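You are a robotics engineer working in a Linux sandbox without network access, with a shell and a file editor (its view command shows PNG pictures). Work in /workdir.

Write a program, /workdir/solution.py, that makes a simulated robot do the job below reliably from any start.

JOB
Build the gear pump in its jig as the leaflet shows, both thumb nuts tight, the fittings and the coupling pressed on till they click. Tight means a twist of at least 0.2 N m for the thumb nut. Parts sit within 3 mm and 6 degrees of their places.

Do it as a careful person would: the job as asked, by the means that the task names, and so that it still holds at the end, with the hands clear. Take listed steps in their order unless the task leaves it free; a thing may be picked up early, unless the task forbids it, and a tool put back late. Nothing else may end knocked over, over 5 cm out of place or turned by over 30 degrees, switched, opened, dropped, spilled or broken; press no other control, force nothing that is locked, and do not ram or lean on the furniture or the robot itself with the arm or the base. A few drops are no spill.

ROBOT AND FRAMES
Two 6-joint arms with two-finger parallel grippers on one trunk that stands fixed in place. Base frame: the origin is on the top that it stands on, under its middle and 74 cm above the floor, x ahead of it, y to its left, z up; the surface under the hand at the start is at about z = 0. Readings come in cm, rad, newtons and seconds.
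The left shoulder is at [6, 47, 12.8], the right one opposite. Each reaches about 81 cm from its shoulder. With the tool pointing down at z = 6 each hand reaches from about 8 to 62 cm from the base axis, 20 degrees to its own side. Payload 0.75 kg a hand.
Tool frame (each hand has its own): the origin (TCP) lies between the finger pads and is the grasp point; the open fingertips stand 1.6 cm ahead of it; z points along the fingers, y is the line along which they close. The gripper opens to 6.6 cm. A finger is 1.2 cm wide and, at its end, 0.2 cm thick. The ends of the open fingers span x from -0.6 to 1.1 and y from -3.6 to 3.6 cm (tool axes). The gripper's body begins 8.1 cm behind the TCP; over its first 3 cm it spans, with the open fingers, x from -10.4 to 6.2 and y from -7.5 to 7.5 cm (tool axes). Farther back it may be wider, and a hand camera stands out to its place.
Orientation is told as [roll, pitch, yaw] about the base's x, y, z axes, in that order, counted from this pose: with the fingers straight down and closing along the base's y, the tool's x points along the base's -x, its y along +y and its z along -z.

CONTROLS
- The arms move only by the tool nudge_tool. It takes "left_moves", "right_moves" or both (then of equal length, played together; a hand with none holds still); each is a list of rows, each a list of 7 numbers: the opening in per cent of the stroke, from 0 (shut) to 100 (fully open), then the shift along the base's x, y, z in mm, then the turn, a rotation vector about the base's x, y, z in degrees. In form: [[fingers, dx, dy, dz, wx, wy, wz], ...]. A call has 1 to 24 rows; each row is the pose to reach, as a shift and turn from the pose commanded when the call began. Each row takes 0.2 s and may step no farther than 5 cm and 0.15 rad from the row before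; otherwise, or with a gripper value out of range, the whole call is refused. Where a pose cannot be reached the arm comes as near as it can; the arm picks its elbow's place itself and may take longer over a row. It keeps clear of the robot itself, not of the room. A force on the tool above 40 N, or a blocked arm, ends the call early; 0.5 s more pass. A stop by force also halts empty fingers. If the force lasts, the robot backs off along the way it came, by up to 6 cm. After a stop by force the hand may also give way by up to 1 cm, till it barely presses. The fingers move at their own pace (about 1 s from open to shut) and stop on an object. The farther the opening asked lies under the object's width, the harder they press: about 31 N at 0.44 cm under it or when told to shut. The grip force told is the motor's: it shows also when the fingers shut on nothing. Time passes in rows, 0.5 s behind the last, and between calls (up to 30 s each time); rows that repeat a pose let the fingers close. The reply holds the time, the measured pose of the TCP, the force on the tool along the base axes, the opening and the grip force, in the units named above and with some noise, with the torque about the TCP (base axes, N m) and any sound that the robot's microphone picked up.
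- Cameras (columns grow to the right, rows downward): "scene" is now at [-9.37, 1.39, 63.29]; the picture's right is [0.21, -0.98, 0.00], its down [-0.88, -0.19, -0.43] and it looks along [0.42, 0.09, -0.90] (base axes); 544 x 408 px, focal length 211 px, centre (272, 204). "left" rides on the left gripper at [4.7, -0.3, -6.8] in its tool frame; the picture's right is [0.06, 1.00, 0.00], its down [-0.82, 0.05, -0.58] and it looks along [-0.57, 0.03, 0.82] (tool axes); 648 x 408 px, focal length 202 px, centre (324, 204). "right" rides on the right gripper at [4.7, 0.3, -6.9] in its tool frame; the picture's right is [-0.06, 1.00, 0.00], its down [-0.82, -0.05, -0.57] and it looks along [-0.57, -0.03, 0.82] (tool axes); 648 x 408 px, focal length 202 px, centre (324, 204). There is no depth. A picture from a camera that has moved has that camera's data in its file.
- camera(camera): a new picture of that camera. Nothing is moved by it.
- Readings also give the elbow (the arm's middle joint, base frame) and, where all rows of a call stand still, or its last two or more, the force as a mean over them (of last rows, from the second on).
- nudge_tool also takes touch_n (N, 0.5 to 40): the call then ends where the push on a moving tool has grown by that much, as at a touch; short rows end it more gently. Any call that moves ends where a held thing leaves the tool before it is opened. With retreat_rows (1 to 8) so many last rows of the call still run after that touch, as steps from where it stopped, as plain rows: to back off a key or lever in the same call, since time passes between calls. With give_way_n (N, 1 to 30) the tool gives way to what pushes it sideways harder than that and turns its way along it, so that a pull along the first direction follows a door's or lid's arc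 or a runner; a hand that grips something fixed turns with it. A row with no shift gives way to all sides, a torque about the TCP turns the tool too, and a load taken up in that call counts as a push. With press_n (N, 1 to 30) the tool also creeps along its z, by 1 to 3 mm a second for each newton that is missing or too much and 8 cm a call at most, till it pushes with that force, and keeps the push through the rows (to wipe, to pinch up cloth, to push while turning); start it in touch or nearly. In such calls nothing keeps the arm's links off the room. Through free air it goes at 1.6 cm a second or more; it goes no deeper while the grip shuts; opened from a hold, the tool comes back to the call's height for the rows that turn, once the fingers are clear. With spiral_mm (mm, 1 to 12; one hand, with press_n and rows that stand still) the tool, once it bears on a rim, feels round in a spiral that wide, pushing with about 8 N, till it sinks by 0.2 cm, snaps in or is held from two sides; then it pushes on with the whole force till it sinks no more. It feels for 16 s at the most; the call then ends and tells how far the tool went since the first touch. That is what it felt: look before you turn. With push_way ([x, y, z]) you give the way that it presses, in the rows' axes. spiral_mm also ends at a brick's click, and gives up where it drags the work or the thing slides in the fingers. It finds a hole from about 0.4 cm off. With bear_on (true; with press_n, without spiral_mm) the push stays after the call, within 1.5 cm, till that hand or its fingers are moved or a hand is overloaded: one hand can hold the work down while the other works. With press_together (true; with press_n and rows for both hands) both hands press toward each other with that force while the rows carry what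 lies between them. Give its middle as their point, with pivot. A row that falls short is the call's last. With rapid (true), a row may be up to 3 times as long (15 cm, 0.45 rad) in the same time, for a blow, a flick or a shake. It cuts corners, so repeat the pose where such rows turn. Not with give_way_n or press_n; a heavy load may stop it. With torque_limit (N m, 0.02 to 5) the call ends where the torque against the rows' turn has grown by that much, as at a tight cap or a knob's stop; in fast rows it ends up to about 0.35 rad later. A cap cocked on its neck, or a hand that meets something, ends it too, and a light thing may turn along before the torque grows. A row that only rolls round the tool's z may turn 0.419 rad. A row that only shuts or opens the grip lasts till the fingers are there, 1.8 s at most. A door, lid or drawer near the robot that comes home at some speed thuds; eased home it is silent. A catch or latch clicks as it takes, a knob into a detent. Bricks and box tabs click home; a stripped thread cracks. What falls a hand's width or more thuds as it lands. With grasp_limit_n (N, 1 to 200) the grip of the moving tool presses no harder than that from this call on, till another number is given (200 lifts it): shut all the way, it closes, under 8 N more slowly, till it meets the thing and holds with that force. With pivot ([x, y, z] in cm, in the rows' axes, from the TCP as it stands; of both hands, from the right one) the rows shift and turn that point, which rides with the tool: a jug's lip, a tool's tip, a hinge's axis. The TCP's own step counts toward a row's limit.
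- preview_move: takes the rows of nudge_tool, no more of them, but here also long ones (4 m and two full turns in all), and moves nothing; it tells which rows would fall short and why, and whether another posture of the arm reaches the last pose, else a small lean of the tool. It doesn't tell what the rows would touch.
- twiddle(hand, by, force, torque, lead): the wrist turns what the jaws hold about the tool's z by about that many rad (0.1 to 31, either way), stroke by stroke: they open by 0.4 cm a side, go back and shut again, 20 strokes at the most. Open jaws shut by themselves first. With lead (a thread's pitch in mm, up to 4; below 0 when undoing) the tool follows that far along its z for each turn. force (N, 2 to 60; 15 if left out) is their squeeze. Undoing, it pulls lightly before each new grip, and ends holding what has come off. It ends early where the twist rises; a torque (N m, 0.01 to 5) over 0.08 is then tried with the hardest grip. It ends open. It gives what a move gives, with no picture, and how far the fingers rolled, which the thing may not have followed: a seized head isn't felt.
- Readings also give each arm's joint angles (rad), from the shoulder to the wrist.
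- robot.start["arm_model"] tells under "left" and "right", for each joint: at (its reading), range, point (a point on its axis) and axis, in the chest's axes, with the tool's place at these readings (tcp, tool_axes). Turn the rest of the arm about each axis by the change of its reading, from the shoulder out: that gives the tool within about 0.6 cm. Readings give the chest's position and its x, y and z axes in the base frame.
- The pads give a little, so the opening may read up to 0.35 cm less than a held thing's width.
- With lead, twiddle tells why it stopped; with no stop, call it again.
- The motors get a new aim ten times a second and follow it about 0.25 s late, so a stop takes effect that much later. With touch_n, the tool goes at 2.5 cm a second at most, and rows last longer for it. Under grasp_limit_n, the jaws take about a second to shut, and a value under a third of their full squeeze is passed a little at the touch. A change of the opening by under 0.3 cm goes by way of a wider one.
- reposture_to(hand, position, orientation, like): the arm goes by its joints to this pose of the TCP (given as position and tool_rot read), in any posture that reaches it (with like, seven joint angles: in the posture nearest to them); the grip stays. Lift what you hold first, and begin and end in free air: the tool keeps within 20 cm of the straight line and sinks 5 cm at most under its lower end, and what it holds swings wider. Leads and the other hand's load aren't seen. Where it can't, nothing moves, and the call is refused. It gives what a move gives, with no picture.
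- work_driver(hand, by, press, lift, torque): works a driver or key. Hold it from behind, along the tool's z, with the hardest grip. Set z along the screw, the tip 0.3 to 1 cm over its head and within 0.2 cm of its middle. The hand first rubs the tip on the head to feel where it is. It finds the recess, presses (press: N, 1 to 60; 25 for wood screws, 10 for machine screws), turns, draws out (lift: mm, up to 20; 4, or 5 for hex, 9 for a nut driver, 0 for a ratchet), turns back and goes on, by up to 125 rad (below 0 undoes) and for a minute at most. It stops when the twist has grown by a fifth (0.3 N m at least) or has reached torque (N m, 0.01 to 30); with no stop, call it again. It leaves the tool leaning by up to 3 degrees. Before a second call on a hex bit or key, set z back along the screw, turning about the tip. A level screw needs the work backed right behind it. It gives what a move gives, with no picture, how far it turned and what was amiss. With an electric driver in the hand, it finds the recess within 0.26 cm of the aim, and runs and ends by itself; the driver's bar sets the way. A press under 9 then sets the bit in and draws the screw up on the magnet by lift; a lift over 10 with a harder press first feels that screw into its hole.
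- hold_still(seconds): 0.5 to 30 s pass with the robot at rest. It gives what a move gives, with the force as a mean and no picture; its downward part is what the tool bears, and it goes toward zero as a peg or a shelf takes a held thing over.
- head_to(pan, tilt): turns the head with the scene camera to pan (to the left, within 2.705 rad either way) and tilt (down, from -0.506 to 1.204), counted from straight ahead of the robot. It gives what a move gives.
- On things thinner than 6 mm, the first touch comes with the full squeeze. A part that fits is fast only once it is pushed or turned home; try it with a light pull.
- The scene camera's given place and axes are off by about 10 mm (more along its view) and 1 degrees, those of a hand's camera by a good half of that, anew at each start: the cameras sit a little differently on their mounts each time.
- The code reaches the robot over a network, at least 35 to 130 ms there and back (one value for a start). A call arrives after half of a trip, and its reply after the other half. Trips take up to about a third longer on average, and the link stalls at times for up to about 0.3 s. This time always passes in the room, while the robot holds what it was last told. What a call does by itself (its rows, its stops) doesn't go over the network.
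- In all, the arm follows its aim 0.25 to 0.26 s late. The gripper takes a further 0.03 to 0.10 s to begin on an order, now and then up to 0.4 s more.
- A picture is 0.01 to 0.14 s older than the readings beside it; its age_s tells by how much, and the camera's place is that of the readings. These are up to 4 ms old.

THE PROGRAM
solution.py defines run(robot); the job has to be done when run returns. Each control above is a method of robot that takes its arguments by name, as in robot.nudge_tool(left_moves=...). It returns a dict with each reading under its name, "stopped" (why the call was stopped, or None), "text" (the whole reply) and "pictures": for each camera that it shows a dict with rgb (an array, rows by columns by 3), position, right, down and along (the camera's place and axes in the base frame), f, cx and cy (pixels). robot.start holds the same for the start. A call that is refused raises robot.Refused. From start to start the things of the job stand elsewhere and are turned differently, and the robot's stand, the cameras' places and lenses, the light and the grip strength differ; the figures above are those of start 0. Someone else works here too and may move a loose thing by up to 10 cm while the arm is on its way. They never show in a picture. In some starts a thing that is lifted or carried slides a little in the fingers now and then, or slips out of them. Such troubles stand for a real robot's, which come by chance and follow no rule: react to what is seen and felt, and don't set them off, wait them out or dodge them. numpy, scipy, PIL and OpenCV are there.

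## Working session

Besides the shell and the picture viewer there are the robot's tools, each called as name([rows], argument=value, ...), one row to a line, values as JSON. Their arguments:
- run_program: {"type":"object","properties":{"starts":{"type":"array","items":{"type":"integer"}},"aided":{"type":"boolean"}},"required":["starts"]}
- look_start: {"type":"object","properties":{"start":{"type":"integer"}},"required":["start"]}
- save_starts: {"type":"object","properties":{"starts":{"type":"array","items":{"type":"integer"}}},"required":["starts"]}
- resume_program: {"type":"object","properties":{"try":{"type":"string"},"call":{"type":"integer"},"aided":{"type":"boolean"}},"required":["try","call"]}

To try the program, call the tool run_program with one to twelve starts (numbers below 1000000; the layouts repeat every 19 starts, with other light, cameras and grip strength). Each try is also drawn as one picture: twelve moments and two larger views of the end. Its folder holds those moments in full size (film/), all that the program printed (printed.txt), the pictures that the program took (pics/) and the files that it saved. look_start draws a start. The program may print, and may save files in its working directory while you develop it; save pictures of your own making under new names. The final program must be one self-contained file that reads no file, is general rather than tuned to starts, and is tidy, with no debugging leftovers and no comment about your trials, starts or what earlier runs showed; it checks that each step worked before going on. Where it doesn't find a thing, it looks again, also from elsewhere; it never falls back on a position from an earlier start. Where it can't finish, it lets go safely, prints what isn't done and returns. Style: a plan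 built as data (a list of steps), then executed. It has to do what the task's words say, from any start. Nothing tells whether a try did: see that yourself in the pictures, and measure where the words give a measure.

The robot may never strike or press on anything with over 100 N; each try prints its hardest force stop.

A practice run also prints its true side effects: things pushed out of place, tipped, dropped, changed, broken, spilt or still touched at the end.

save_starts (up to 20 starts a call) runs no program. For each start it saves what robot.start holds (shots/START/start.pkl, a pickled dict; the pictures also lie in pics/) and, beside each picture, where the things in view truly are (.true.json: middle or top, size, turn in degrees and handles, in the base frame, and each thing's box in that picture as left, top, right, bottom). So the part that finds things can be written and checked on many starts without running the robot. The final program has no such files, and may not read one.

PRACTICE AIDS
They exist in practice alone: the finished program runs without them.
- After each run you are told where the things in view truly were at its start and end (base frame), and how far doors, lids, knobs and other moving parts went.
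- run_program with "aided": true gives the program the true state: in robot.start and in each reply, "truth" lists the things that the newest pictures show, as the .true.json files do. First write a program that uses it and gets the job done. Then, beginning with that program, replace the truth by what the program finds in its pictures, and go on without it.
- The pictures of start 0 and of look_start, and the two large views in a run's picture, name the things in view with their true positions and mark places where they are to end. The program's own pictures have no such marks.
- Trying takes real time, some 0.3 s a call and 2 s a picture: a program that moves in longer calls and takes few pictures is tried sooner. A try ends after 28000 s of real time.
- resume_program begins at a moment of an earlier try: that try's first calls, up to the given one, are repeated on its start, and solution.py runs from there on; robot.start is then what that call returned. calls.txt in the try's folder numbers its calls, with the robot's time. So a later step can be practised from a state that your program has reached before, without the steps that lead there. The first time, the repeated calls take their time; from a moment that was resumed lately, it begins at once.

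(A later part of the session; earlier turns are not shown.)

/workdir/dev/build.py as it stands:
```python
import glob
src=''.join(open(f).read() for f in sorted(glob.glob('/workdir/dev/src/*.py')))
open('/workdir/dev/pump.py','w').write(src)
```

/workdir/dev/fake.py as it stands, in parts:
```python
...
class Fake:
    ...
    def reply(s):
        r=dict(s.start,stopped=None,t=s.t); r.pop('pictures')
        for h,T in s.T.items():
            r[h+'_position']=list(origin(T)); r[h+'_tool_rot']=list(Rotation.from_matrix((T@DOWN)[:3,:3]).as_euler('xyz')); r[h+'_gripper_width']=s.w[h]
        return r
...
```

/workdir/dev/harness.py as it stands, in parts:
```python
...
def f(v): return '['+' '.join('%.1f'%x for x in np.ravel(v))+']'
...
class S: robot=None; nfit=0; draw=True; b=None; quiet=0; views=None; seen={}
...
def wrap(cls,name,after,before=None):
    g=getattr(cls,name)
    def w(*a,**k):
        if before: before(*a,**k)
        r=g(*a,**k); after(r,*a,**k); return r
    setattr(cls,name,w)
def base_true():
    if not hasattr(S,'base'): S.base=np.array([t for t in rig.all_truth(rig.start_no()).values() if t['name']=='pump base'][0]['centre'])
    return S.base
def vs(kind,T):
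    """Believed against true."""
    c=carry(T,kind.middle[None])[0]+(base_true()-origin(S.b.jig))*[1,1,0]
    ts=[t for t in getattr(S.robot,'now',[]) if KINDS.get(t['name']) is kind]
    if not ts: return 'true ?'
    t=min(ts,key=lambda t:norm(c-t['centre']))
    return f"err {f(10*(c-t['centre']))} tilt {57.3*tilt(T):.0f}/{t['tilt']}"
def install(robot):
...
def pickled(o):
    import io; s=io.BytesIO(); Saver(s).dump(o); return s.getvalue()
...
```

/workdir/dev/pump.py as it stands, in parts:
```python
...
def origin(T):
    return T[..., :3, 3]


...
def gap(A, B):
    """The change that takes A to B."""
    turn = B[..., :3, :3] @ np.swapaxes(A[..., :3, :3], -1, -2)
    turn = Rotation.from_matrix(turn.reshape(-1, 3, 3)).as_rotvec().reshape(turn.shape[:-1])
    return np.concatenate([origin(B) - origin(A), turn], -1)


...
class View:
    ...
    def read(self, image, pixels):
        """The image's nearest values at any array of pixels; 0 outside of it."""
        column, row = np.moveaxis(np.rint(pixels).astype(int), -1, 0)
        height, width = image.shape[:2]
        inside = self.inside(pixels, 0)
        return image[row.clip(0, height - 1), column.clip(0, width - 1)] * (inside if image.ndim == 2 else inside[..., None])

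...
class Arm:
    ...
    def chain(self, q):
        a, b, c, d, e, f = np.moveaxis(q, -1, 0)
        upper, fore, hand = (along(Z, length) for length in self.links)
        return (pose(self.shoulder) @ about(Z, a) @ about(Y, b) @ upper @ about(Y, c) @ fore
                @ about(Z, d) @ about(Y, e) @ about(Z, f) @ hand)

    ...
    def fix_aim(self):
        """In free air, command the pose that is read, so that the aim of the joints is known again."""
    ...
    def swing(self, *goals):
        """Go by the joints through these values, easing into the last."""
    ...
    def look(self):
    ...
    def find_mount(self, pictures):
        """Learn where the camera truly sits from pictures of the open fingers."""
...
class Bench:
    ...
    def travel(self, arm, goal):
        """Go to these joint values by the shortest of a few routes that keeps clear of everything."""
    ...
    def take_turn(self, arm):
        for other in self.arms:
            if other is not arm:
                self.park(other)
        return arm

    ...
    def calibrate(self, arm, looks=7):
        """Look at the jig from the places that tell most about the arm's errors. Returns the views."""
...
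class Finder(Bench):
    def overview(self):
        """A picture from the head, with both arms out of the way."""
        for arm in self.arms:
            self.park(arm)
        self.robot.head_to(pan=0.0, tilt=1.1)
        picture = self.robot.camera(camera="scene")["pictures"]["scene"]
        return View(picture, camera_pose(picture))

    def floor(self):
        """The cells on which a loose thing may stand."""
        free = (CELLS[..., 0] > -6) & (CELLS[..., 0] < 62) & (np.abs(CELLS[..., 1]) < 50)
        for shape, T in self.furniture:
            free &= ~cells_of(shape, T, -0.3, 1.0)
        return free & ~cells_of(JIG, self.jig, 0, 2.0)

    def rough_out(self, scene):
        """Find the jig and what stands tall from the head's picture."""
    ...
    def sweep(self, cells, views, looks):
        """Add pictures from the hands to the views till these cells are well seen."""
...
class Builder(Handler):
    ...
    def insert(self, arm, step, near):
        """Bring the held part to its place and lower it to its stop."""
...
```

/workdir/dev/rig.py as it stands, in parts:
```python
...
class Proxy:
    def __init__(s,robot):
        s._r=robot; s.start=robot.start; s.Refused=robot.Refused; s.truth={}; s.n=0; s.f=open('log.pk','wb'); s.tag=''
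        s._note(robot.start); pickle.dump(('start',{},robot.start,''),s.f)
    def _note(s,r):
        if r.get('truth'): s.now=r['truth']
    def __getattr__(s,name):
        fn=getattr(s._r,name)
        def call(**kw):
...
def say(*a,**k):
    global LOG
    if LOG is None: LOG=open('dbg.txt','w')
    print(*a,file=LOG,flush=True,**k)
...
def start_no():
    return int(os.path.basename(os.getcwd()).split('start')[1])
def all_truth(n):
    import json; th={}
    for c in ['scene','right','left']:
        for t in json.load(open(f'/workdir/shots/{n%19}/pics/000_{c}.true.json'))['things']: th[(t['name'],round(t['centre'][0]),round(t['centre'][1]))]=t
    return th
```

View /workdir/tmp/b.png

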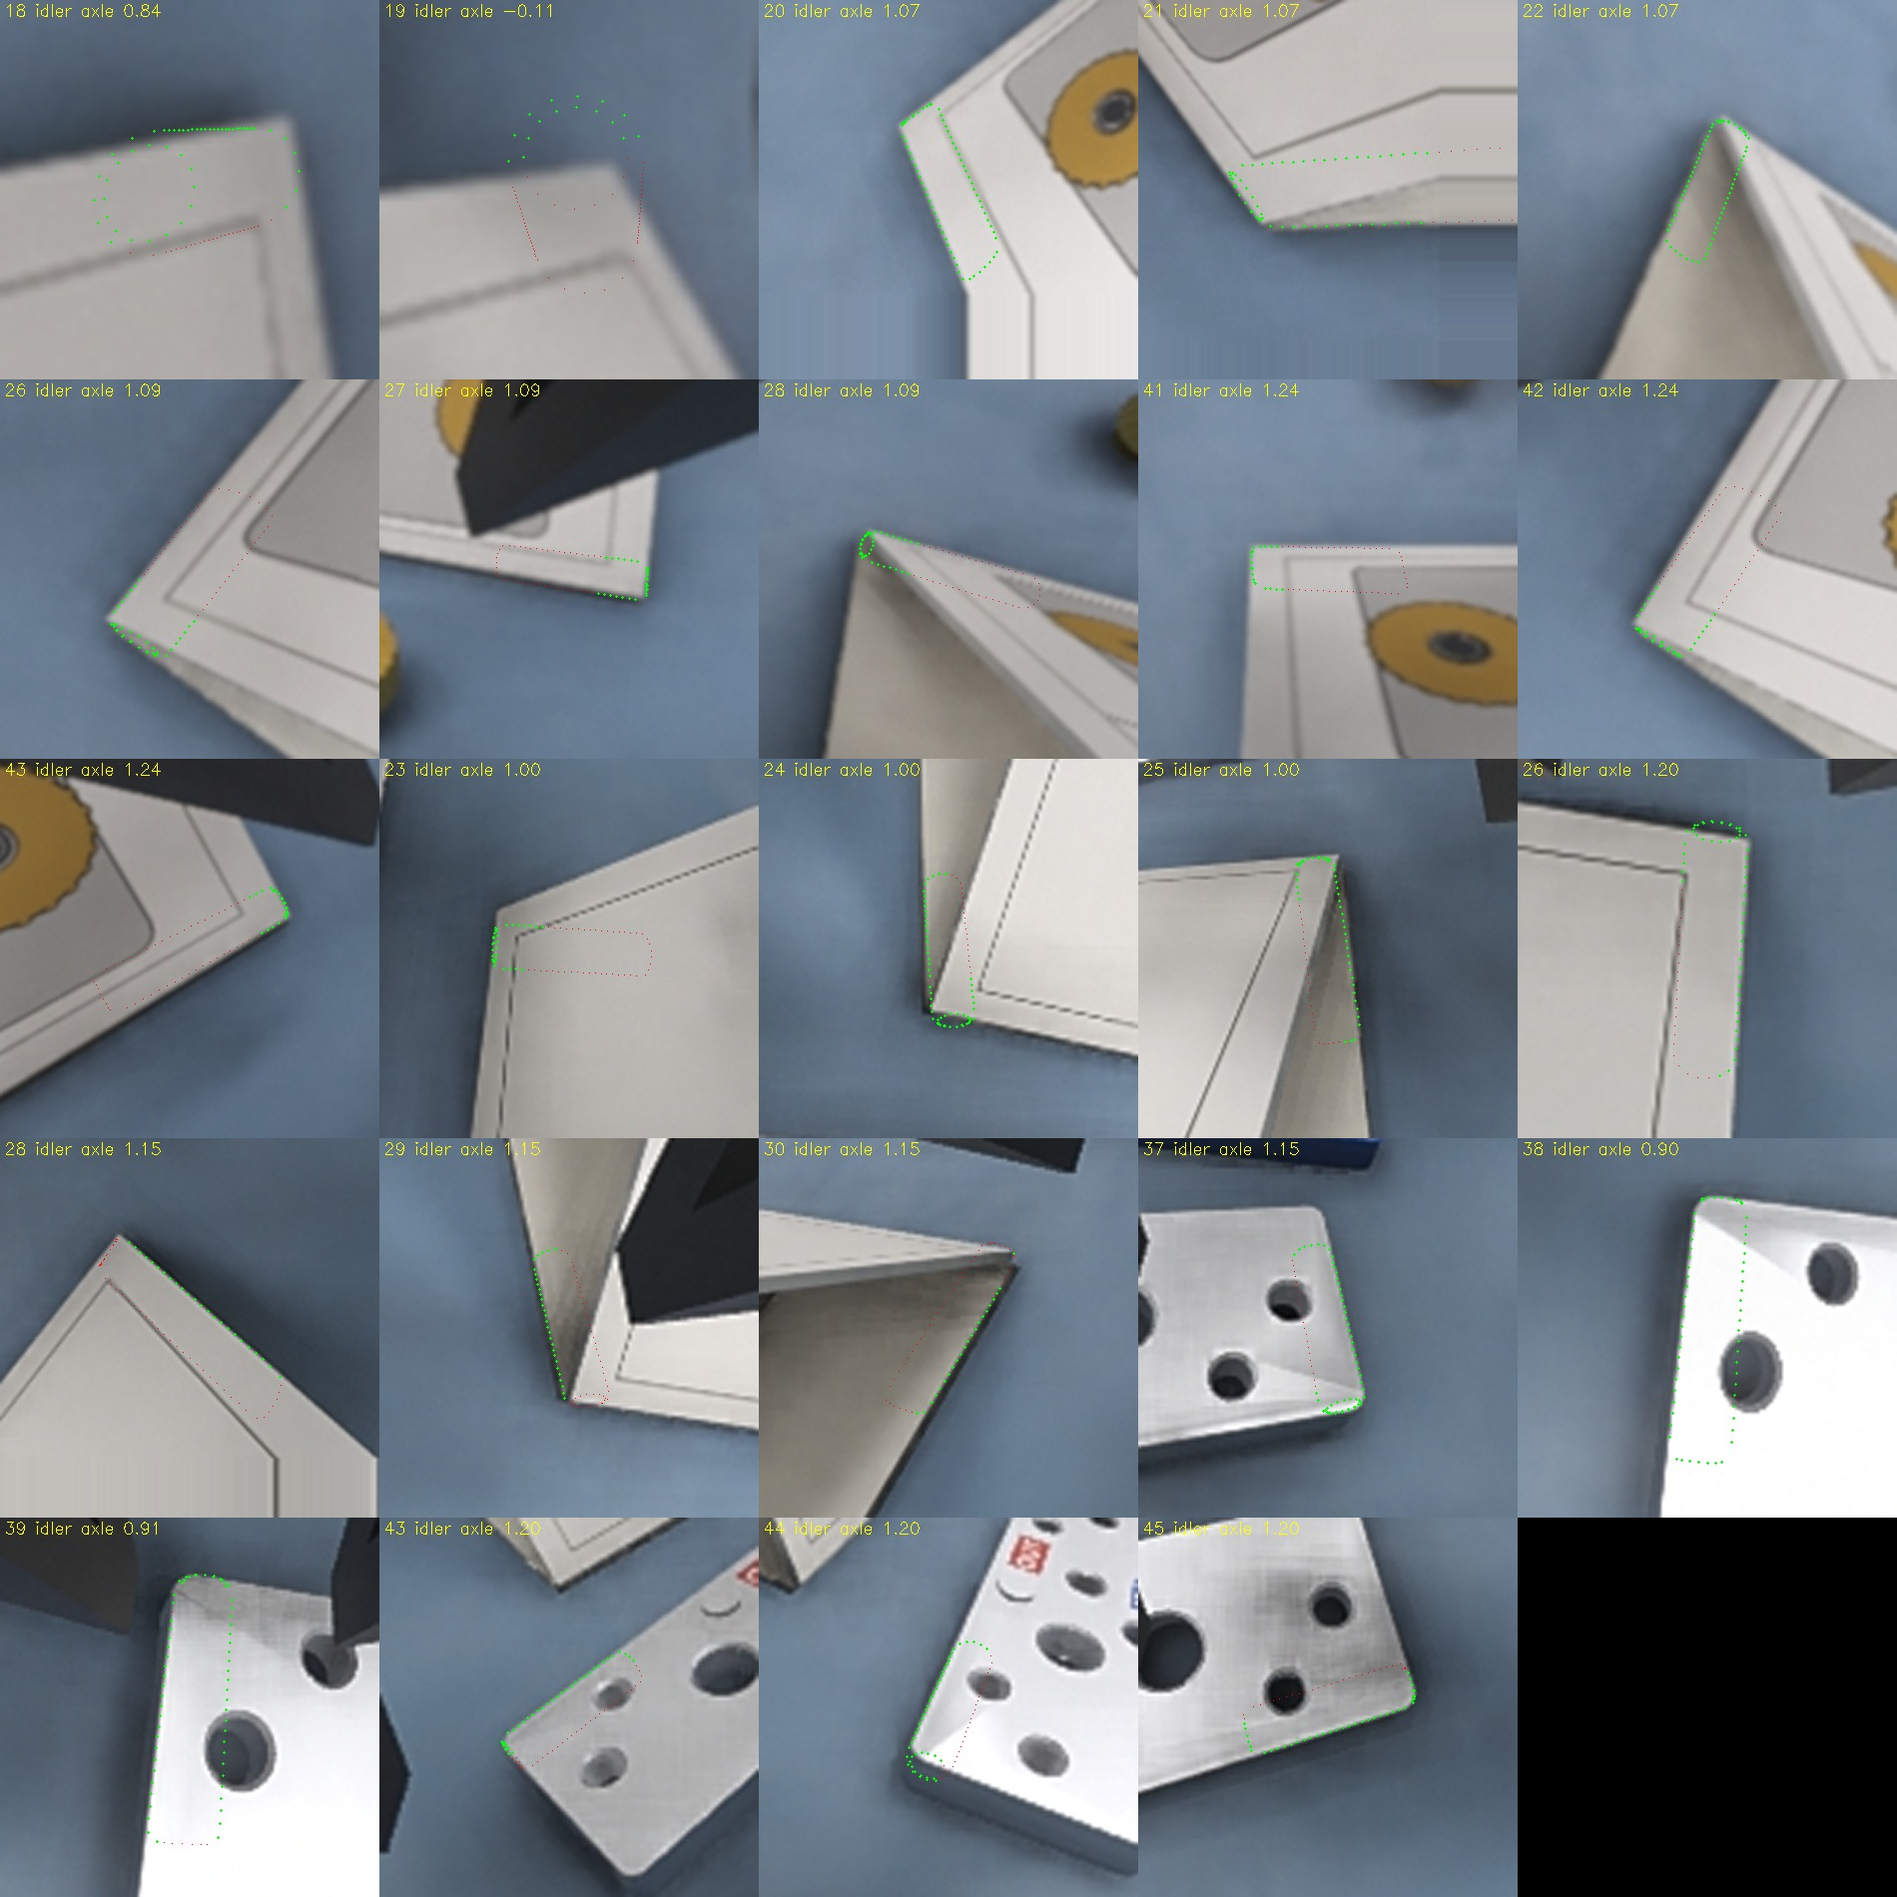

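```bash
cd /workdir; python - <<'E'
import sys; sys.path.insert(0,'/workdir/dev'); import rig
T=rig.all_truth(0)
print(set(t['name'] for t in T.values()))
for k in range(19):
    T=rig.all_truth(k).values()
    print(k,[(t['name'][:8],t['centre'],t['size'] if k==0 else '',t['yaw']) for t in T if any(s in t['name'] for s in('leaflet','carton','box','jig','mat'))])
E
python - <<'E'
import cv2,numpy as np
ims=[cv2.imread(f'/workdir/runs/026_start{k}/pics/007_scene.png') for k in (0,6,10,18)]
cv2.imwrite('/workdir/tmp/b.png',cv2.resize(np.vstack([np.hstack(ims[:2]),np.hstack(ims[2:])]),None,fx=1.7,fy=1.7,interpolation=cv2.INTER_CUBIC))
E
```

```text
{'flanged bush', 'inlet fitting', 'shaft block', 'fitting block', 'gear housing', 'drive coupling', 'thumb nut', 'pump leaflet', 'drive gear', 'idler axle', 'pump base', 'idler gear', 'pump carton', 'ribbed rest', 'pump cover'}
0 [('pump lea', [51.9, -5.9, 13.3], [42.0, 19.3, 26.5], -88.0), ('pump car', [55.5, -41.0, 5.5], [20.0, 14.0, 11.0], -95.0)]
1 []
2 []
3 [('pump lea', [55.4, -9.8, 13.3], '', -87.0)]
4 []
5 [('pump lea', [54.8, -8.4, 13.3], '', -90.0)]
6 []
7 [('pump lea', [54.5, -5.9, 13.3], '', -87.0)]
8 [('pump lea', [62.7, -8.5, 13.3], '', -84.0)]
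9 []
10 [('pump lea', [55.4, -6.8, 13.3], '', -87.0)]
11 []
12 []
13 []
14 [('pump lea', [53.9, -9.4, 13.3], '', -95.0)]
15 []
16 [('pump lea', [52.9, -10.4, 13.3], '', -91.0)]
17 []
18 []
```

View /workdir/tmp/b.png

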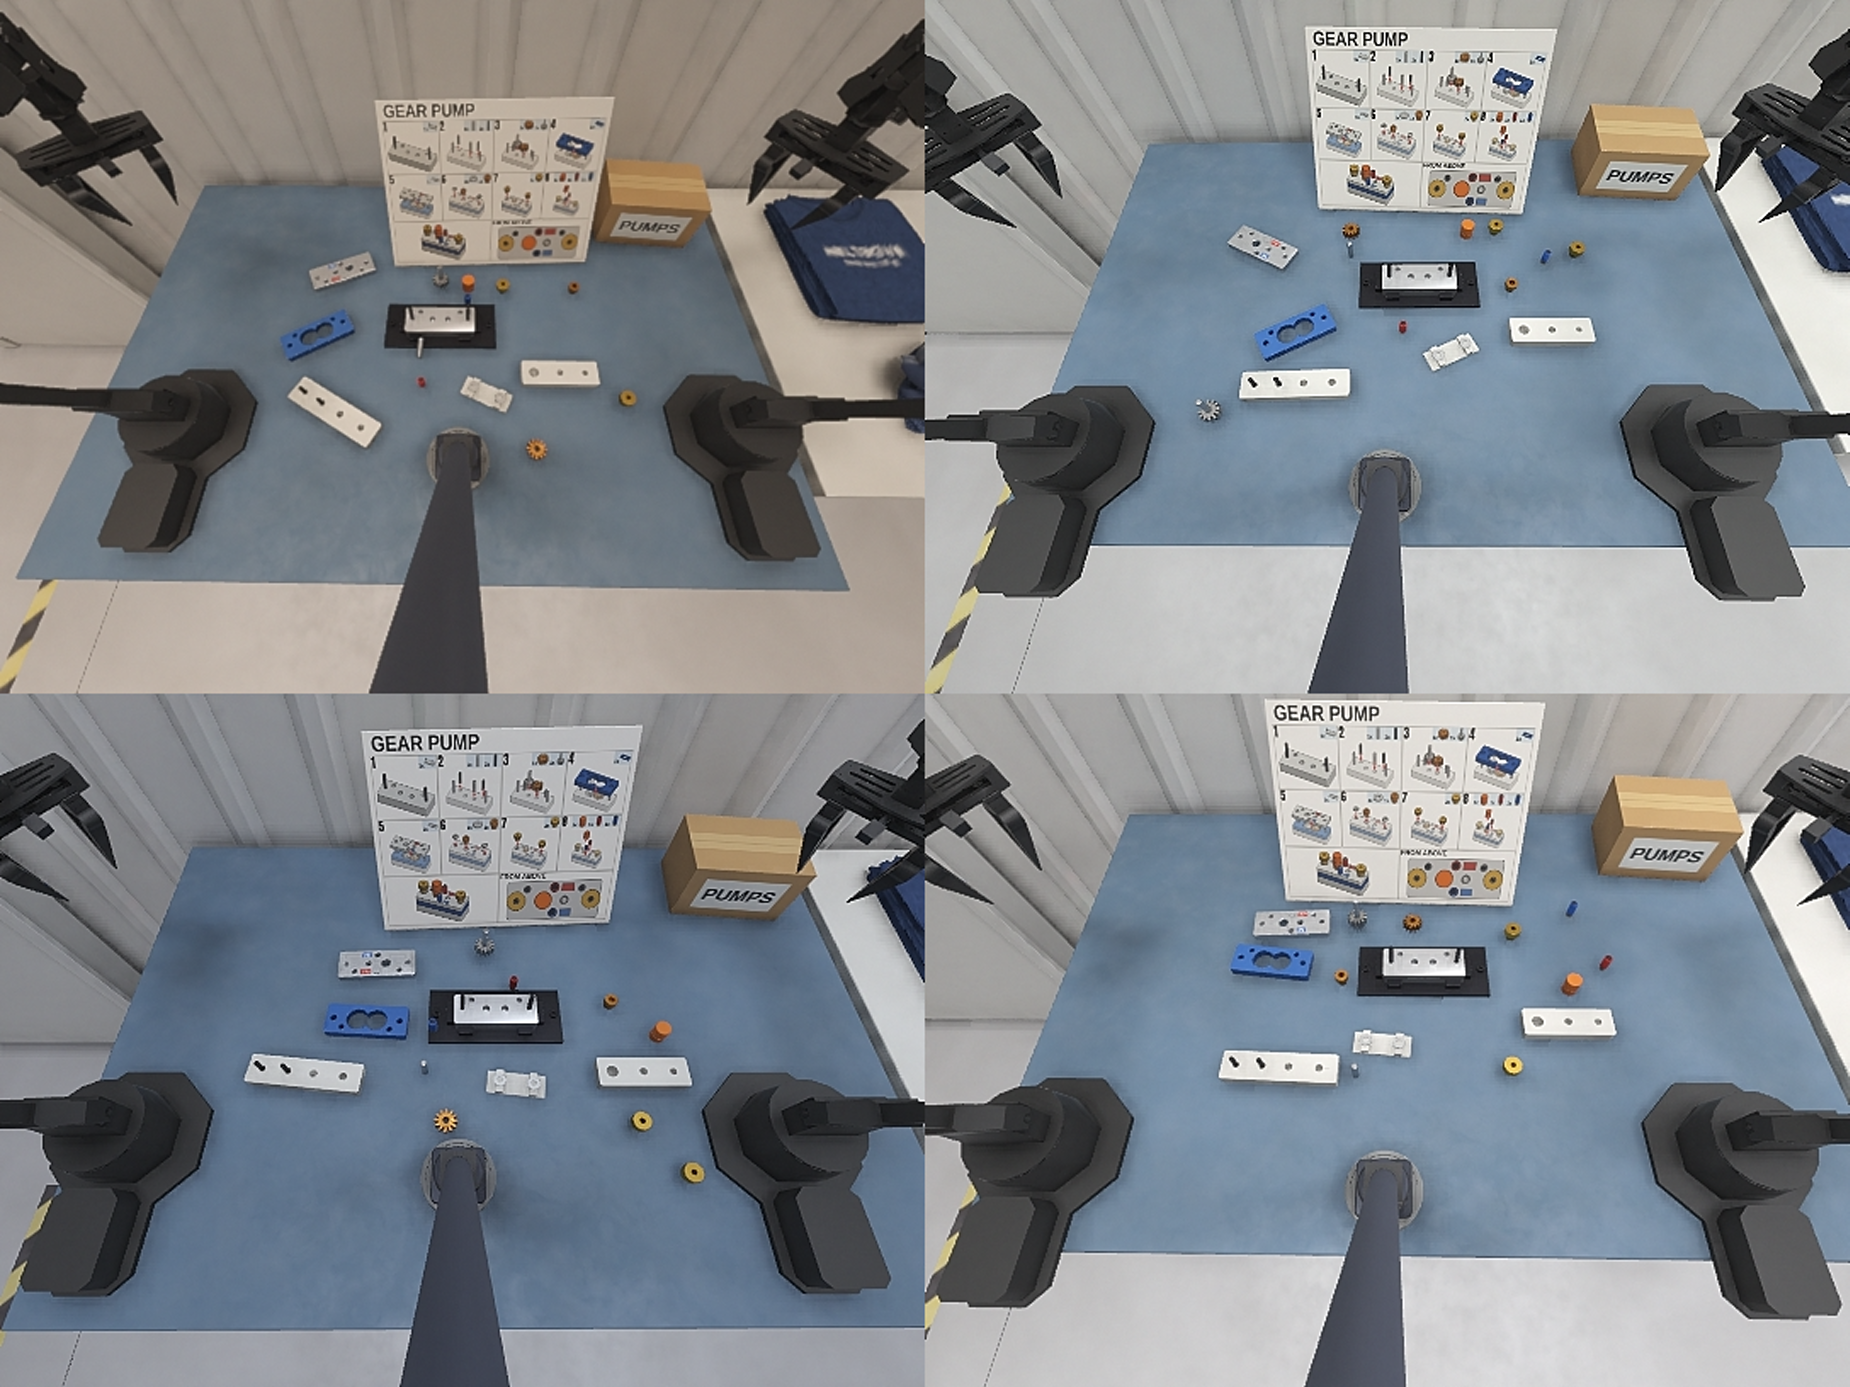

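```bash
cd /workdir; cp -r dev/src tmp/src_026; python - <<'E'
import re
p='/workdir/dev/harness.py'; s=open(p).read()
old=s[s.index("def base_true():"):s.index("def vs(kind,T):")]
new='''def base_true():
    if not hasattr(S,'base'):
        ts=[t for t in [*getattr(S.robot,'seen',{}).values(),*rig.all_truth(rig.start_no()).values()] if t['name']=='pump base']
        if not ts: return origin(S.b.jig)
        S.base=np.array(ts[0]['centre'])
    return S.base
'''
open(p,'w').write(s.replace(old,new))
p='/workdir/dev/rig.py'; s=open(p).read()
s=s.replace("s.truth={};","s.seen={};").replace("if r.get('truth'): s.now=r['truth']","""if r.get('truth'):
            s.now=r['truth']
            for t in s.now: s.seen[(t['name'],round(t['centre'][0]),round(t['centre'][1]))]=t""")
open(p,'w').write(s)
E
cat > solution.py <<'E'
import sys; sys.path.insert(0,'/workdir/dev')
from harness import *
def run(robot):
    robot=rig.Proxy(robot); install(robot); S.draw=False
    b=Builder(robot); rec=[]
    wrap(Arm,'look',lambda v,a: rec.append((a.side,v.joints,a.opening,dict(rgb=v.rgb,f=v.focal,cx=v.centre[0]+.5,cy=v.centre[1]+.5))))
    scene=b.overview(); b.rough_out(scene); views=[]
    for arm in b.arms:
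        arm.find_mount([arm.lens]); views+=b.calibrate(arm)
    n=len(rec); b.sweep(b.floor(),views,12)
    open('survey.pk','wb').write(pickled((b,rec,n,(dict(rgb=scene.rgb,f=scene.focal,cx=scene.centre[0]+.5,cy=scene.centre[1]+.5),scene.camera),list(robot.seen.values()))))
    if rig.start_no()%4==0:
        arm=b.take_turn(b.arms[1])
        def q(c):
            bs=np.linspace(0.6,1.4,400); Q=np.array([[1.05,x,c,0,np.pi-x-c,1.0] for x in bs]); z=origin(arm.chain(Q))[:,2]
            return Q[np.argmin(abs(z-12))]
        b.travel(arm,q(0.7))
        for c in (0.5,0.4,0.3,0.25,0.2,0.15,0.1,0.3,0.5):
            t=arm.reply['t']; ok=arm.swing(q(c)); arm.look()
            say('reach',c,ok,f(q(c)*100),f(arm.joints*100),arm.reply['right_joint angles'],f(10*gap(arm.chain(q(c)),arm.chain(arm.joints))[:3]),'%.1f'%(arm.reply['t']-t),arm.reply['right_wrist_force'])
            arm.fix_aim()
E
python dev/build.py
```

```text
(no output)
```

run_program(starts=[38,39,40,41,42,43,44,45,46,47], aided=true)

```text
start 38: the program ran to its end; ended at 136 s after 66 calls; force stops 0; side effects: none; picture: runs/027_start38/film.png
truly, at the start (base frame, cm): idler axle middle [21.0, 7.7, 1.4], turned -87.0 degrees; drive gear middle [36.7, 4.3, 3.1], turned -93.0 degrees; idler gear middle [2.2, -13.2, 0.7], turned -126.0 degrees; gear housing middle [23.9, 28.2, 0.8], turned -60.0 degrees; pump cover middle [39.7, 25.9, 0.6], turned 114.0 degrees; flanged bush middle [35.5, -23.6, 1.0], turned 72.0 degrees; small washer middle [13.2, -2.6, 1.4], turned -114.0 degrees; small washer middle [11.1, -7.3, 1.4], turned -114.0 degrees; inlet fitting middle [31.4, -1.4, 2.4], turned 0.0 degrees; outlet fitting middle [13.7, 7.0, 1.6], turned -160.0 degrees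; thumb nut middle [11.1, -29.9, 1.2], turned -27.0 degrees; thumb nut middle [35.5, -8.7, 1.2], turned -40.0 degrees; drive coupling middle [36.1, -1.5, 1.5], turned 149.0 degrees; pump base middle [26.5, 4.0, 3.8], turned -90.0 degrees; pump leaflet middle [51.9, -5.9, 13.3], turned -88.0 degrees; ribbed rest middle [12.2, -4.9, 0.6], turned -114.0 degrees
truly, at the end (base frame, cm): dowel middle [9.7, 24.3, 2.3], turned -120.0 degrees; idler axle middle [21.0, 7.7, 1.4], turned -87.0 degrees; drive gear middle [36.7, 4.3, 3.1], turned -93.0 degrees; idler gear middle [2.2, -13.2, 0.7], turned -126.0 degrees; gear housing middle [23.9, 28.2, 0.8], turned -60.0 degrees; pump cover middle [39.7, 25.9, 0.6], turned 114.0 degrees; flanged bush middle [35.5, -23.6, 1.0], turned 72.0 degrees; small washer middle [13.2, -2.6, 1.4], turned -114.0 degrees; small washer middle [11.1, -7.3, 1.4], turned -114.0 degrees; inlet fitting middle [31.4, -1.4, 2.4], turned 0.0 degrees; outlet fitting middle [13.7, 7.0, 1.6], turned -160.0 degrees; thumb nut middle [11.1, -29.9, 1.2], turned -27.0 degrees; thumb nut middle [35.5, -8.7, 1.2], turned -40.0 degrees; drive coupling middle [36.1, -1.5, 1.5], turned 149.0 degrees; fitting block middle [16.0, -18.5, 0.9], turned -90.0 degrees; ribbed rest middle [12.2, -4.9, 0.6], turned -114.0 degrees

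start 39: the program ran to its end; ended at 131 s after 64 calls; force stops 0; side effects: none; picture: runs/027_start39/film.png
truly, at the start (base frame, cm): dowel middle [21.8, 31.3, 2.3], turned -79.0 degrees; dowel middle [22.5, 27.3, 2.3], turned -79.0 degrees; idler axle middle [11.6, -1.2, 1.9], turned 83.0 degrees; drive gear middle [24.4, 41.2, 3.1], turned 176.0 degrees; idler gear middle [44.5, 33.8, 0.7], turned 118.0 degrees; gear housing middle [3.5, 16.1, 0.8], turned -135.0 degrees; pump cover middle [38.4, 19.7, 0.6], turned -92.0 degrees; flanged bush middle [30.9, 16.3, 1.0], turned -149.0 degrees; small washer middle [20.4, 0.6, 1.4], turned -84.0 degrees; small washer middle [20.9, -4.6, 1.4], turned -84.0 degrees; inlet fitting middle [17.5, 10.9, 1.6], turned -36.0 degrees; outlet fitting middle [13.7, 2.3, 1.6], turned 150.0 degrees; thumb nut middle [42.7, -18.7, 1.2], turned -67.0 degrees; thumb nut middle [28.6, -32.9, 1.2], turned -136.0 degrees; drive coupling middle [17.8, -37.6, 1.5], turned -44.0 degrees; pump base middle [31.5, -1.0, 3.8], turned -90.0 degrees
truly, at the end (base frame, cm): dowel middle [21.8, 31.3, 2.3], turned -79.0 degrees; dowel middle [22.5, 27.3, 2.3], turned -79.0 degrees; idler axle middle [11.6, -1.2, 1.9], turned 83.0 degrees; drive gear middle [24.4, 41.2, 3.1], turned 176.0 degrees; idler gear middle [44.5, 33.8, 0.7], turned 118.0 degrees; gear housing middle [3.5, 16.1, 0.8], turned -135.0 degrees; pump cover middle [38.4, 19.7, 0.6], turned -92.0 degrees; flanged bush middle [30.9, 16.3, 1.0], turned -149.0 degrees; small washer middle [20.4, 0.6, 1.4], turned -84.0 degrees; small washer middle [20.9, -4.6, 1.4], turned -84.0 degrees; inlet fitting middle [17.5, 10.9, 1.6], turned -36.0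 degrees; outlet fitting middle [13.7, 2.3, 1.6], turned 150.0 degrees; thumb nut middle [42.7, -18.7, 1.2], turned -67.0 degrees; thumb nut middle [28.6, -32.9, 1.2], turned -136.0 degrees; drive coupling middle [17.8, -37.6, 1.5], turned -44.0 degrees; fitting block middle [21.0, -23.5, 0.9], turned -90.0 degrees

start 40: the program ran to its end; ended at 155 s after 82 calls; force stops 0; side effects: none; picture: runs/027_start40/film.png
truly, at the start (base frame, cm): dowel middle [24.4, 16.6, 2.3], turned -76.0 degrees; idler axle middle [27.3, 30.3, 1.9], turned -8.0 degrees; drive gear middle [47.5, -16.6, 3.1], turned 14.0 degrees; idler gear middle [24.9, 0.9, 0.7], turned -126.0 degrees; gear housing middle [35.3, 19.4, 0.8], turned -97.0 degrees; pump cover middle [45.0, 16.8, 0.6], turned -101.0 degrees; flanged bush middle [29.8, -12.6, 1.0], turned -150.0 degrees; small washer middle [25.0, -7.4, 1.4], turned -90.0 degrees; small washer middle [25.0, -12.6, 1.4], turned -90.0 degrees; outlet fitting middle [31.9, -40.0, 1.6], turned 93.0 degrees; thumb nut middle [49.5, -5.3, 1.2], turned -146.0 degrees; thumb nut middle [12.9, -34.7, 1.2], turned -157.0 degrees; drive coupling middle [34.4, -44.7, 1.5], turned 168.0 degrees; pump base middle [36.5, -6.0, 3.8], turned -90.0 degrees; ribbed rest middle [25.0, -10.0, 0.6], turned -90.0 degrees; shaft block middle [25.0, 14.1, 0.9], turned -76.0 degrees
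truly, at the end (base frame, cm): dowel middle [23.5, 20.5, 2.3], turned -76.0 degrees; idler axle middle [27.3, 30.3, 1.9], turned -8.0 degrees; drive gear middle [47.5, -16.6, 3.1], turned 14.0 degrees; idler gear middle [24.9, 0.9, 0.7], turned -126.0 degrees; gear housing middle [35.3, 19.4, 0.8], turned -97.0 degrees; pump cover middle [45.0, 16.8, 0.6], turned -101.0 degrees; flanged bush middle [29.8, -12.6, 1.0], turned -150.0 degrees; small washer middle [25.0, -7.4, 1.4], turned -90.0 degrees; small washer middle [25.0, -12.6, 1.4], turned -90.0 degrees; thumb nut middle [49.5, -5.3, 1.2], turned -146.0 degrees; thumb nut middle [12.9, -34.7, 1.2], turned -157.0 degrees; pump base middle [36.5, -6.0, 3.8], turned -90.0 degrees; ribbed rest middle [25.0, -10.0, 0.6], turned -90.0 degrees; shaft block middle [25.0, 14.1, 0.9], turned -76.0 degrees; pump leaflet middle [63.6, -10.1, 13.3], turned -92.0 degrees; fitting block middle [26.0, -28.5, 0.9], turned -90.0 degrees

start 41: the program ran to its end; ended at 123 s after 65 calls; force stops 0; side effects: none; picture: runs/027_start41/film.png
truly, at the start (base frame, cm): idler axle middle [24.8, 13.8, 1.9], turned -36.0 degrees; drive gear middle [34.8, 4.9, 3.1], turned -146.0 degrees; idler gear middle [38.7, -2.1, 0.7], turned -150.0 degrees; gear housing middle [34.4, 17.9, 0.8], turned -115.0 degrees; pump cover middle [28.7, 34.3, 0.6], turned 173.0 degrees; flanged bush middle [16.4, -10.7, 1.0], turned -109.0 degrees; small washer middle [13.4, 3.3, 1.4], turned -116.0 degrees; small washer middle [11.1, -1.4, 1.4], turned -116.0 degrees; inlet fitting middle [41.7, 3.0, 1.6], turned 63.0 degrees; outlet fitting middle [9.5, -23.6, 1.6], turned 39.0 degrees; thumb nut middle [38.5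, -16.0, 1.2], turned -14.0 degrees; thumb nut middle [41.3, -23.3, 1.2], turned -137.0 degrees; drive coupling middle [25.9, -22.6, 1.5], turned 166.0 degrees; pump carton middle [55.5, -46.0, 5.5], turned -95.0 degrees; shaft block middle [13.7, 25.2, 0.9], turned -67.0 degrees; fitting block middle [16.0, -23.5, 0.9], turned -90.0 degrees
truly, at the end (base frame, cm): dowel middle [12.7, 27.6, 2.3], turned -67.0 degrees; idler axle middle [24.8, 13.8, 1.9], turned -36.0 degrees; drive gear middle [34.8, 4.9, 3.1], turned -146.0 degrees; idler gear middle [38.7, -2.1, 0.7], turned -150.0 degrees; gear housing middle [34.4, 17.9, 0.8], turned -115.0 degrees; pump cover middle [28.7, 34.3, 0.6], turned 173.0 degrees; flanged bush middle [16.4, -10.7, 1.0], turned -109.0 degrees; small washer middle [13.4, 3.3, 1.4], turned -116.0 degrees; small washer middle [11.1, -1.4, 1.4], turned -116.0 degrees; inlet fitting middle [41.7, 3.0, 1.6], turned 63.0 degrees; outlet fitting middle [9.5, -23.6, 1.6], turned 39.0 degrees; thumb nut middle [38.5, -16.0, 1.2], turned -14.0 degrees; thumb nut middle [41.3, -23.3, 1.2], turned -137.0 degrees; drive coupling middle [25.9, -22.6, 1.5], turned 166.0 degrees; pump carton middle [55.5, -46.0, 5.5], turned -95.0 degrees; pump leaflet middle [55.4, -9.8, 13.3], turned -87.0 degrees

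start 42: the program ran to its end; ended at 126 s after 64 calls; force stops 0; side effects: none; picture: runs/027_start42/film.png
truly, at the start (base frame, cm): idler axle middle [45.0, -3.3, 1.9], turned 16.0 degrees; drive gear middle [30.1, -5.7, 3.1], turned -9.0 degrees; idler gear middle [15.1, -13.2, 0.7], turned -171.0 degrees; gear housing middle [31.3, 17.1, 0.8], turned -106.0 degrees; pump cover middle [54.3, 24.7, 0.6], turned 17.0 degrees; flanged bush middle [24.9, 3.0, 1.0], turned 44.0 degrees; small washer middle [21.9, -9.6, 1.4], turned -101.0 degrees; small washer middle [20.9, -14.7, 1.4], turned -101.0 degrees; inlet fitting middle [48.5, -34.5, 1.6], turned -124.0 degrees; outlet fitting middle [39.8, -27.6, 1.6], turned -29.0 degrees; thumb nut middle [32.6, -21.6, 1.2], turned 59.0 degrees; thumb nut middle [48.6, 0.6, 1.2], turned -98.0 degrees; drive coupling middle [45.1, -12.2, 1.5], turned -151.0 degrees; pump base middle [36.5, -6.0, 3.8], turned -90.0 degrees; ribbed rest middle [21.4, -12.1, 0.6], turned -101.0 degrees; fitting block middle [26.0, -28.5, 0.9], turned -90.0 degrees
truly, at the end (base frame, cm): dowel middle [16.5, 11.1, 2.3], turned -113.0 degrees; dowel middle [15.0, 7.5, 2.3], turned -113.0 degrees; idler axle middle [45.0, -3.3, 1.9], turned 16.0 degrees; drive gear middle [30.1, -5.7, 3.1], turned -9.0 degrees; idler gear middle [15.1, -13.2, 0.7], turned -171.0 degrees; gear housing middle [31.3, 17.1, 0.8], turned -106.0 degrees; pump cover middle [54.3, 24.7, 0.6], turned 17.0 degrees; flanged bush middle [24.9, 3.0, 1.0], turned 44.0 degrees; small washer middle [21.9, -9.6, 1.4], turned -101.0 degrees; small washer middle [20.9, -14.7, 1.4], turned -101.0 degrees; inlet fitting middle [48.5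, -34.5, 1.6], turned -124.0 degrees; outlet fitting middle [39.8, -27.6, 1.6], turned -29.0 degrees; thumb nut middle [32.6, -21.6, 1.2], turned 59.0 degrees; thumb nut middle [48.6, 0.6, 1.2], turned -98.0 degrees; drive coupling middle [45.1, -12.2, 1.5], turned -151.0 degrees; ribbed rest middle [21.4, -12.1, 0.6], turned -101.0 degrees

start 43: the program ran to its end; ended at 133 s after 65 calls; force stops 0; side effects: none; picture: runs/027_start43/film.png
truly, at the start (base frame, cm): idler axle middle [1.7, 27.7, 1.9], turned -118.0 degrees; drive gear middle [8.1, 15.8, 3.1], turned -120.0 degrees; idler gear middle [14.8, -0.9, 0.7], turned 93.0 degrees; gear housing middle [39.7, 0.8, 0.8], turned -91.0 degrees; pump cover middle [35.2, 17.8, 0.6], turned -112.0 degrees; flanged bush middle [40.2, -13.7, 1.0], turned -115.0 degrees; small washer middle [11.1, -11.0, 1.4], turned -60.0 degrees; small washer middle [13.7, -15.5, 1.4], turned -60.0 degrees; inlet fitting middle [-3.2, -25.6, 1.6], turned 62.0 degrees; outlet fitting middle [4.0, -31.5, 1.6], turned -107.0 degrees; thumb nut middle [28.5, -22.7, 1.2], turned -51.0 degrees; thumb nut middle [27.7, -38.1, 1.2], turned -139.0 degrees; drive coupling middle [2.5, -22.0, 1.5], turned 159.0 degrees; pump base middle [26.5, -6.0, 3.8], turned -90.0 degrees; shaft block middle [20.6, 15.7, 0.9], turned -78.0 degrees; pump leaflet middle [54.7, -8.5, 13.3], turned -90.0 degrees
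truly, at the end (base frame, cm): idler axle middle [1.7, 27.7, 1.9], turned -118.0 degrees; drive gear middle [8.1, 15.8, 3.1], turned -120.0 degrees; idler gear middle [14.8, -0.9, 0.7], turned 93.0 degrees; gear housing middle [39.7, 0.8, 0.8], turned -91.0 degrees; pump cover middle [35.2, 17.8, 0.6], turned -112.0 degrees; flanged bush middle [40.2, -13.7, 1.0], turned -115.0 degrees; small washer middle [11.1, -11.0, 1.4], turned -60.0 degrees; small washer middle [13.7, -15.5, 1.4], turned -60.0 degrees; inlet fitting middle [-3.2, -25.6, 1.6], turned 62.0 degrees; outlet fitting middle [4.0, -31.5, 1.6], turned -107.0 degrees; thumb nut middle [28.5, -22.7, 1.2], turned -51.0 degrees; thumb nut middle [27.7, -38.1, 1.2], turned -139.0 degrees; drive coupling middle [2.5, -22.0, 1.5], turned 159.0 degrees; pump carton middle [55.5, -51.0, 5.5], turned -95.0 degrees; pump leaflet middle [54.7, -8.5, 13.3], turned -90.0 degrees; fitting block middle [16.0, -28.5, 0.9], turned -90.0 degrees

start 44: the program ran to its end; ended at 170 s after 85 calls; force stops 0; side effects: none; picture: runs/027_start44/film.png
truly, at the start (base frame, cm): idler axle middle [43.6, 6.9, 1.9], turned 132.0 degrees; drive gear middle [11.5, 27.6, 3.1], turned -46.0 degrees; idler gear middle [49.5, 7.1, 0.7], turned -12.0 degrees; gear housing middle [26.3, 15.8, 0.8], turned -62.0 degrees; pump cover middle [45.3, 24.3, 0.6], turned -118.0 degrees; flanged bush middle [35.7, -22.9, 1.0], turned -143.0 degrees; small washer middle [21.4, -8.8, 1.4], turned -64.0 degrees; small washer middle [23.7, -13.5, 1.4], turned -64.0 degrees; inlet fitting middle [41.8, -30.1, 1.6], turned -107.0 degrees; outlet fitting middle [26.6, -2.9, 1.6], turned 11.0 degrees; thumb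 nut middle [43.6, -36.3, 1.2], turned 123.0 degrees; thumb nut middle [49.4, -21.6, 1.2], turned -65.0 degrees; drive coupling middle [49.0, -15.9, 1.5], turned -95.0 degrees; pump base middle [36.5, -6.0, 3.8], turned -90.0 degrees; ribbed rest middle [22.5, -11.2, 0.6], turned -64.0 degrees; shaft block middle [16.2, 14.7, 0.9], turned -88.0 degrees
truly, at the end (base frame, cm): dowel middle [16.0, 21.3, 2.3], turned -88.0 degrees; dowel middle [16.1, 17.3, 2.3], turned -88.0 degrees; idler axle middle [43.6, 6.9, 1.9], turned 132.0 degrees; drive gear middle [11.5, 27.6, 3.1], turned -46.0 degrees; idler gear middle [49.5, 7.1, 0.7], turned -12.0 degrees; gear housing middle [26.3, 15.8, 0.8], turned -62.0 degrees; pump cover middle [45.3, 24.3, 0.6], turned -118.0 degrees; flanged bush middle [35.7, -22.9, 1.0], turned -143.0 degrees; inlet fitting middle [41.8, -30.1, 1.6], turned -107.0 degrees; outlet fitting middle [26.6, -2.9, 1.6], turned 11.0 degrees; thumb nut middle [43.6, -36.3, 1.2], turned 123.0 degrees; thumb nut middle [49.4, -21.6, 1.2], turned -65.0 degrees; drive coupling middle [49.0, -15.9, 1.5], turned -95.0 degrees; pump base middle [36.5, -6.0, 3.8], turned -90.0 degrees; ribbed rest middle [22.5, -11.2, 0.6], turned -64.0 degrees; shaft block middle [16.2, 14.7, 0.9], turned -88.0 degrees

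start 45: the program ran to its end; ended at 125 s after 63 calls; force stops 0; side effects: none; picture: runs/027_start45/film.png
truly, at the start (base frame, cm): idler axle middle [33.4, 6.9, 1.9], turned -158.0 degrees; drive gear middle [17.9, 29.4, 3.1], turned -101.0 degrees; idler gear middle [1.0, 9.5, 0.7], turned -3.0 degrees; gear housing middle [25.6, 20.6, 0.8], turned -96.0 degrees; pump cover middle [36.4, 16.8, 0.6], turned -120.0 degrees; flanged bush middle [38.2, 1.3, 1.0], turned 98.0 degrees; small washer middle [11.4, -12.6, 1.4], turned -61.0 degrees; small washer middle [13.9, -17.1, 1.4], turned -61.0 degrees; inlet fitting middle [38.2, -24.4, 1.6], turned -168.0 degrees; outlet fitting middle [31.6, -21.4, 1.6], turned 81.0 degrees; thumb nut middle [19.2, -39.2, 1.2], turned -169.0 degrees; thumb nut middle [39.0, -13.3, 1.2], turned 30.0 degrees; drive coupling middle [21.9, -21.8, 1.5], turned -61.0 degrees; pump base middle [26.5, -6.0, 3.8], turned -90.0 degrees; shaft block middle [14.1, 11.3, 0.9], turned -85.0 degrees; ribbed rest middle [12.7, -14.9, 0.6], turned -61.0 degrees
truly, at the end (base frame, cm): dowel middle [13.6, 17.9, 2.3], turned -85.0 degrees; dowel middle [13.9, 13.9, 2.3], turned -85.0 degrees; idler axle middle [33.4, 6.9, 1.9], turned -158.0 degrees; drive gear middle [17.9, 29.4, 3.1], turned -101.0 degrees; idler gear middle [1.0, 9.5, 0.7], turned -3.0 degrees; gear housing middle [25.6, 20.6, 0.8], turned -96.0 degrees; pump cover middle [36.4, 16.8, 0.6], turned -120.0 degrees; flanged bush middle [38.2, 1.3, 1.0], turned 98.0 degrees; small washer middle [11.4, -12.6, 1.4], turned -61.0 degrees; small washer middle [13.9, -17.1, 1.4], turned -61.0 degrees; inlet fitting middle [38.2, -24.4,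 1.6], turned -168.0 degrees; outlet fitting middle [31.6, -21.4, 1.6], turned 81.0 degrees; thumb nut middle [19.2, -39.2, 1.2], turned -169.0 degrees; thumb nut middle [39.0, -13.3, 1.2], turned 30.0 degrees; drive coupling middle [21.9, -21.8, 1.5], turned -61.0 degrees; fitting block middle [16.0, -28.5, 0.9], turned -90.0 degrees

start 46: the program ran to its end; ended at 119 s after 64 calls; force stops 0; side effects: none; picture: runs/027_start46/film.png
truly, at the start (base frame, cm): dowel middle [24.1, 26.9, 2.3], turned -81.0 degrees; dowel middle [24.8, 22.9, 2.3], turned -81.0 degrees; drive gear middle [8.2, 16.2, 3.1], turned -6.0 degrees; idler gear middle [35.9, 30.3, 0.7], turned 147.0 degrees; gear housing middle [34.4, 16.9, 0.8], turned -85.0 degrees; pump cover middle [42.9, 18.4, 0.6], turned -94.0 degrees; flanged bush middle [34.7, -39.7, 1.0], turned -73.0 degrees; small washer middle [23.6, -7.9, 1.4], turned -89.0 degrees; small washer middle [23.7, -13.1, 1.4], turned -89.0 degrees; inlet fitting middle [42.0, -19.3, 1.6], turned 39.0 degrees; outlet fitting middle [27.7, -18.1, 1.6], turned -145.0 degrees; thumb nut middle [26.3, 1.8, 1.2], turned 7.0 degrees; thumb nut middle [45.3, -31.2, 1.2], turned 61.0 degrees; drive coupling middle [15.3, -21.6, 1.5], turned -58.0 degrees; pump base middle [36.5, -6.0, 3.8], turned -90.0 degrees; ribbed rest middle [23.7, -10.5, 0.6], turned -89.0 degrees
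truly, at the end (base frame, cm): idler axle middle [12.6, 2.5, 1.9], turned 174.0 degrees; drive gear middle [8.2, 16.2, 3.1], turned -6.0 degrees; idler gear middle [35.9, 30.3, 0.7], turned 147.0 degrees; gear housing middle [34.4, 16.9, 0.8], turned -85.0 degrees; pump cover middle [42.9, 18.4, 0.6], turned -94.0 degrees; flanged bush middle [34.7, -39.7, 1.0], turned -73.0 degrees; small washer middle [23.7, -13.1, 1.4], turned -89.0 degrees; inlet fitting middle [42.0, -19.3, 1.6], turned 39.0 degrees; outlet fitting middle [27.7, -18.1, 1.6], turned -145.0 degrees; thumb nut middle [26.3, 1.8, 1.2], turned 7.0 degrees; thumb nut middle [45.3, -31.2, 1.2], turned 61.0 degrees; drive coupling middle [15.3, -21.6, 1.5], turned -58.0 degrees; fitting block middle [26.0, -28.5, 0.9], turned -90.0 degrees; ribbed rest middle [23.7, -10.5, 0.6], turned -89.0 degrees; shaft block middle [25.2, 20.4, 0.9], turned -81.0 degrees; pump base middle [36.5, -6.0, 3.8], turned -90.0 degrees

start 47: the program ran to its end; ended at 129 s after 63 calls; force stops 0; side effects: none; picture: runs/027_start47/film.png
truly, at the start (base frame, cm): dowel middle [25.5, 25.6, 2.3], turned -101.0 degrees; dowel middle [24.8, 21.7, 2.3], turned -101.0 degrees; idler axle middle [50.8, 2.0, 1.9], turned 15.0 degrees; drive gear middle [5.4, 13.8, 3.1], turned 27.0 degrees; idler gear middle [19.5, 3.9, 0.7], turned 153.0 degrees; gear housing middle [35.7, 17.9, 0.8], turned -94.0 degrees; pump cover middle [52.2, 20.4, 0.6], turned -176.0 degrees; flanged bush middle [28.1, 0.9, 1.0], turned -75.0 degrees; small washer middle [21.0, -6.8, 1.4], turned -67.0 degrees; small washer middle [23.1, -11.6, 1.4], turned -67.0 degrees; inlet fitting middle [42.7, -36.3, 1.6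], turned -91.0 degrees; outlet fitting middle [40.7, -20.7, 1.6], turned -164.0 degrees; thumb nut middle [45.5, -21.9, 1.2], turned 51.0 degrees; thumb nut middle [11.1, -27.7, 1.2], turned -143.0 degrees; drive coupling middle [50.0, -11.0, 1.5], turned -13.0 degrees; pump base middle [36.5, -6.0, 3.8], turned -90.0 degrees
truly, at the end (base frame, cm): idler axle middle [50.8, 2.0, 1.9], turned 15.0 degrees; drive gear middle [5.4, 13.8, 3.1], turned 27.0 degrees; idler gear middle [19.5, 3.9, 0.7], turned 153.0 degrees; gear housing middle [35.7, 17.9, 0.8], turned -94.0 degrees; pump cover middle [52.2, 20.4, 0.6], turned -176.0 degrees; flanged bush middle [28.1, 0.9, 1.0], turned -75.0 degrees; small washer middle [21.0, -6.8, 1.4], turned -67.0 degrees; small washer middle [23.1, -11.6, 1.4], turned -67.0 degrees; inlet fitting middle [42.7, -36.3, 1.6], turned -91.0 degrees; outlet fitting middle [40.7, -20.7, 1.6], turned -164.0 degrees; thumb nut middle [45.5, -21.9, 1.2], turned 51.0 degrees; thumb nut middle [11.1, -27.7, 1.2], turned -143.0 degrees; drive coupling middle [50.0, -11.0, 1.5], turned -13.0 degrees; ribbed rest middle [22.0, -9.2, 0.6], turned -67.0 degrees; fitting block middle [26.0, -28.5, 0.9], turned -90.0 degrees; pump base middle [36.5, -6.0, 3.8], turned -90.0 degrees
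```

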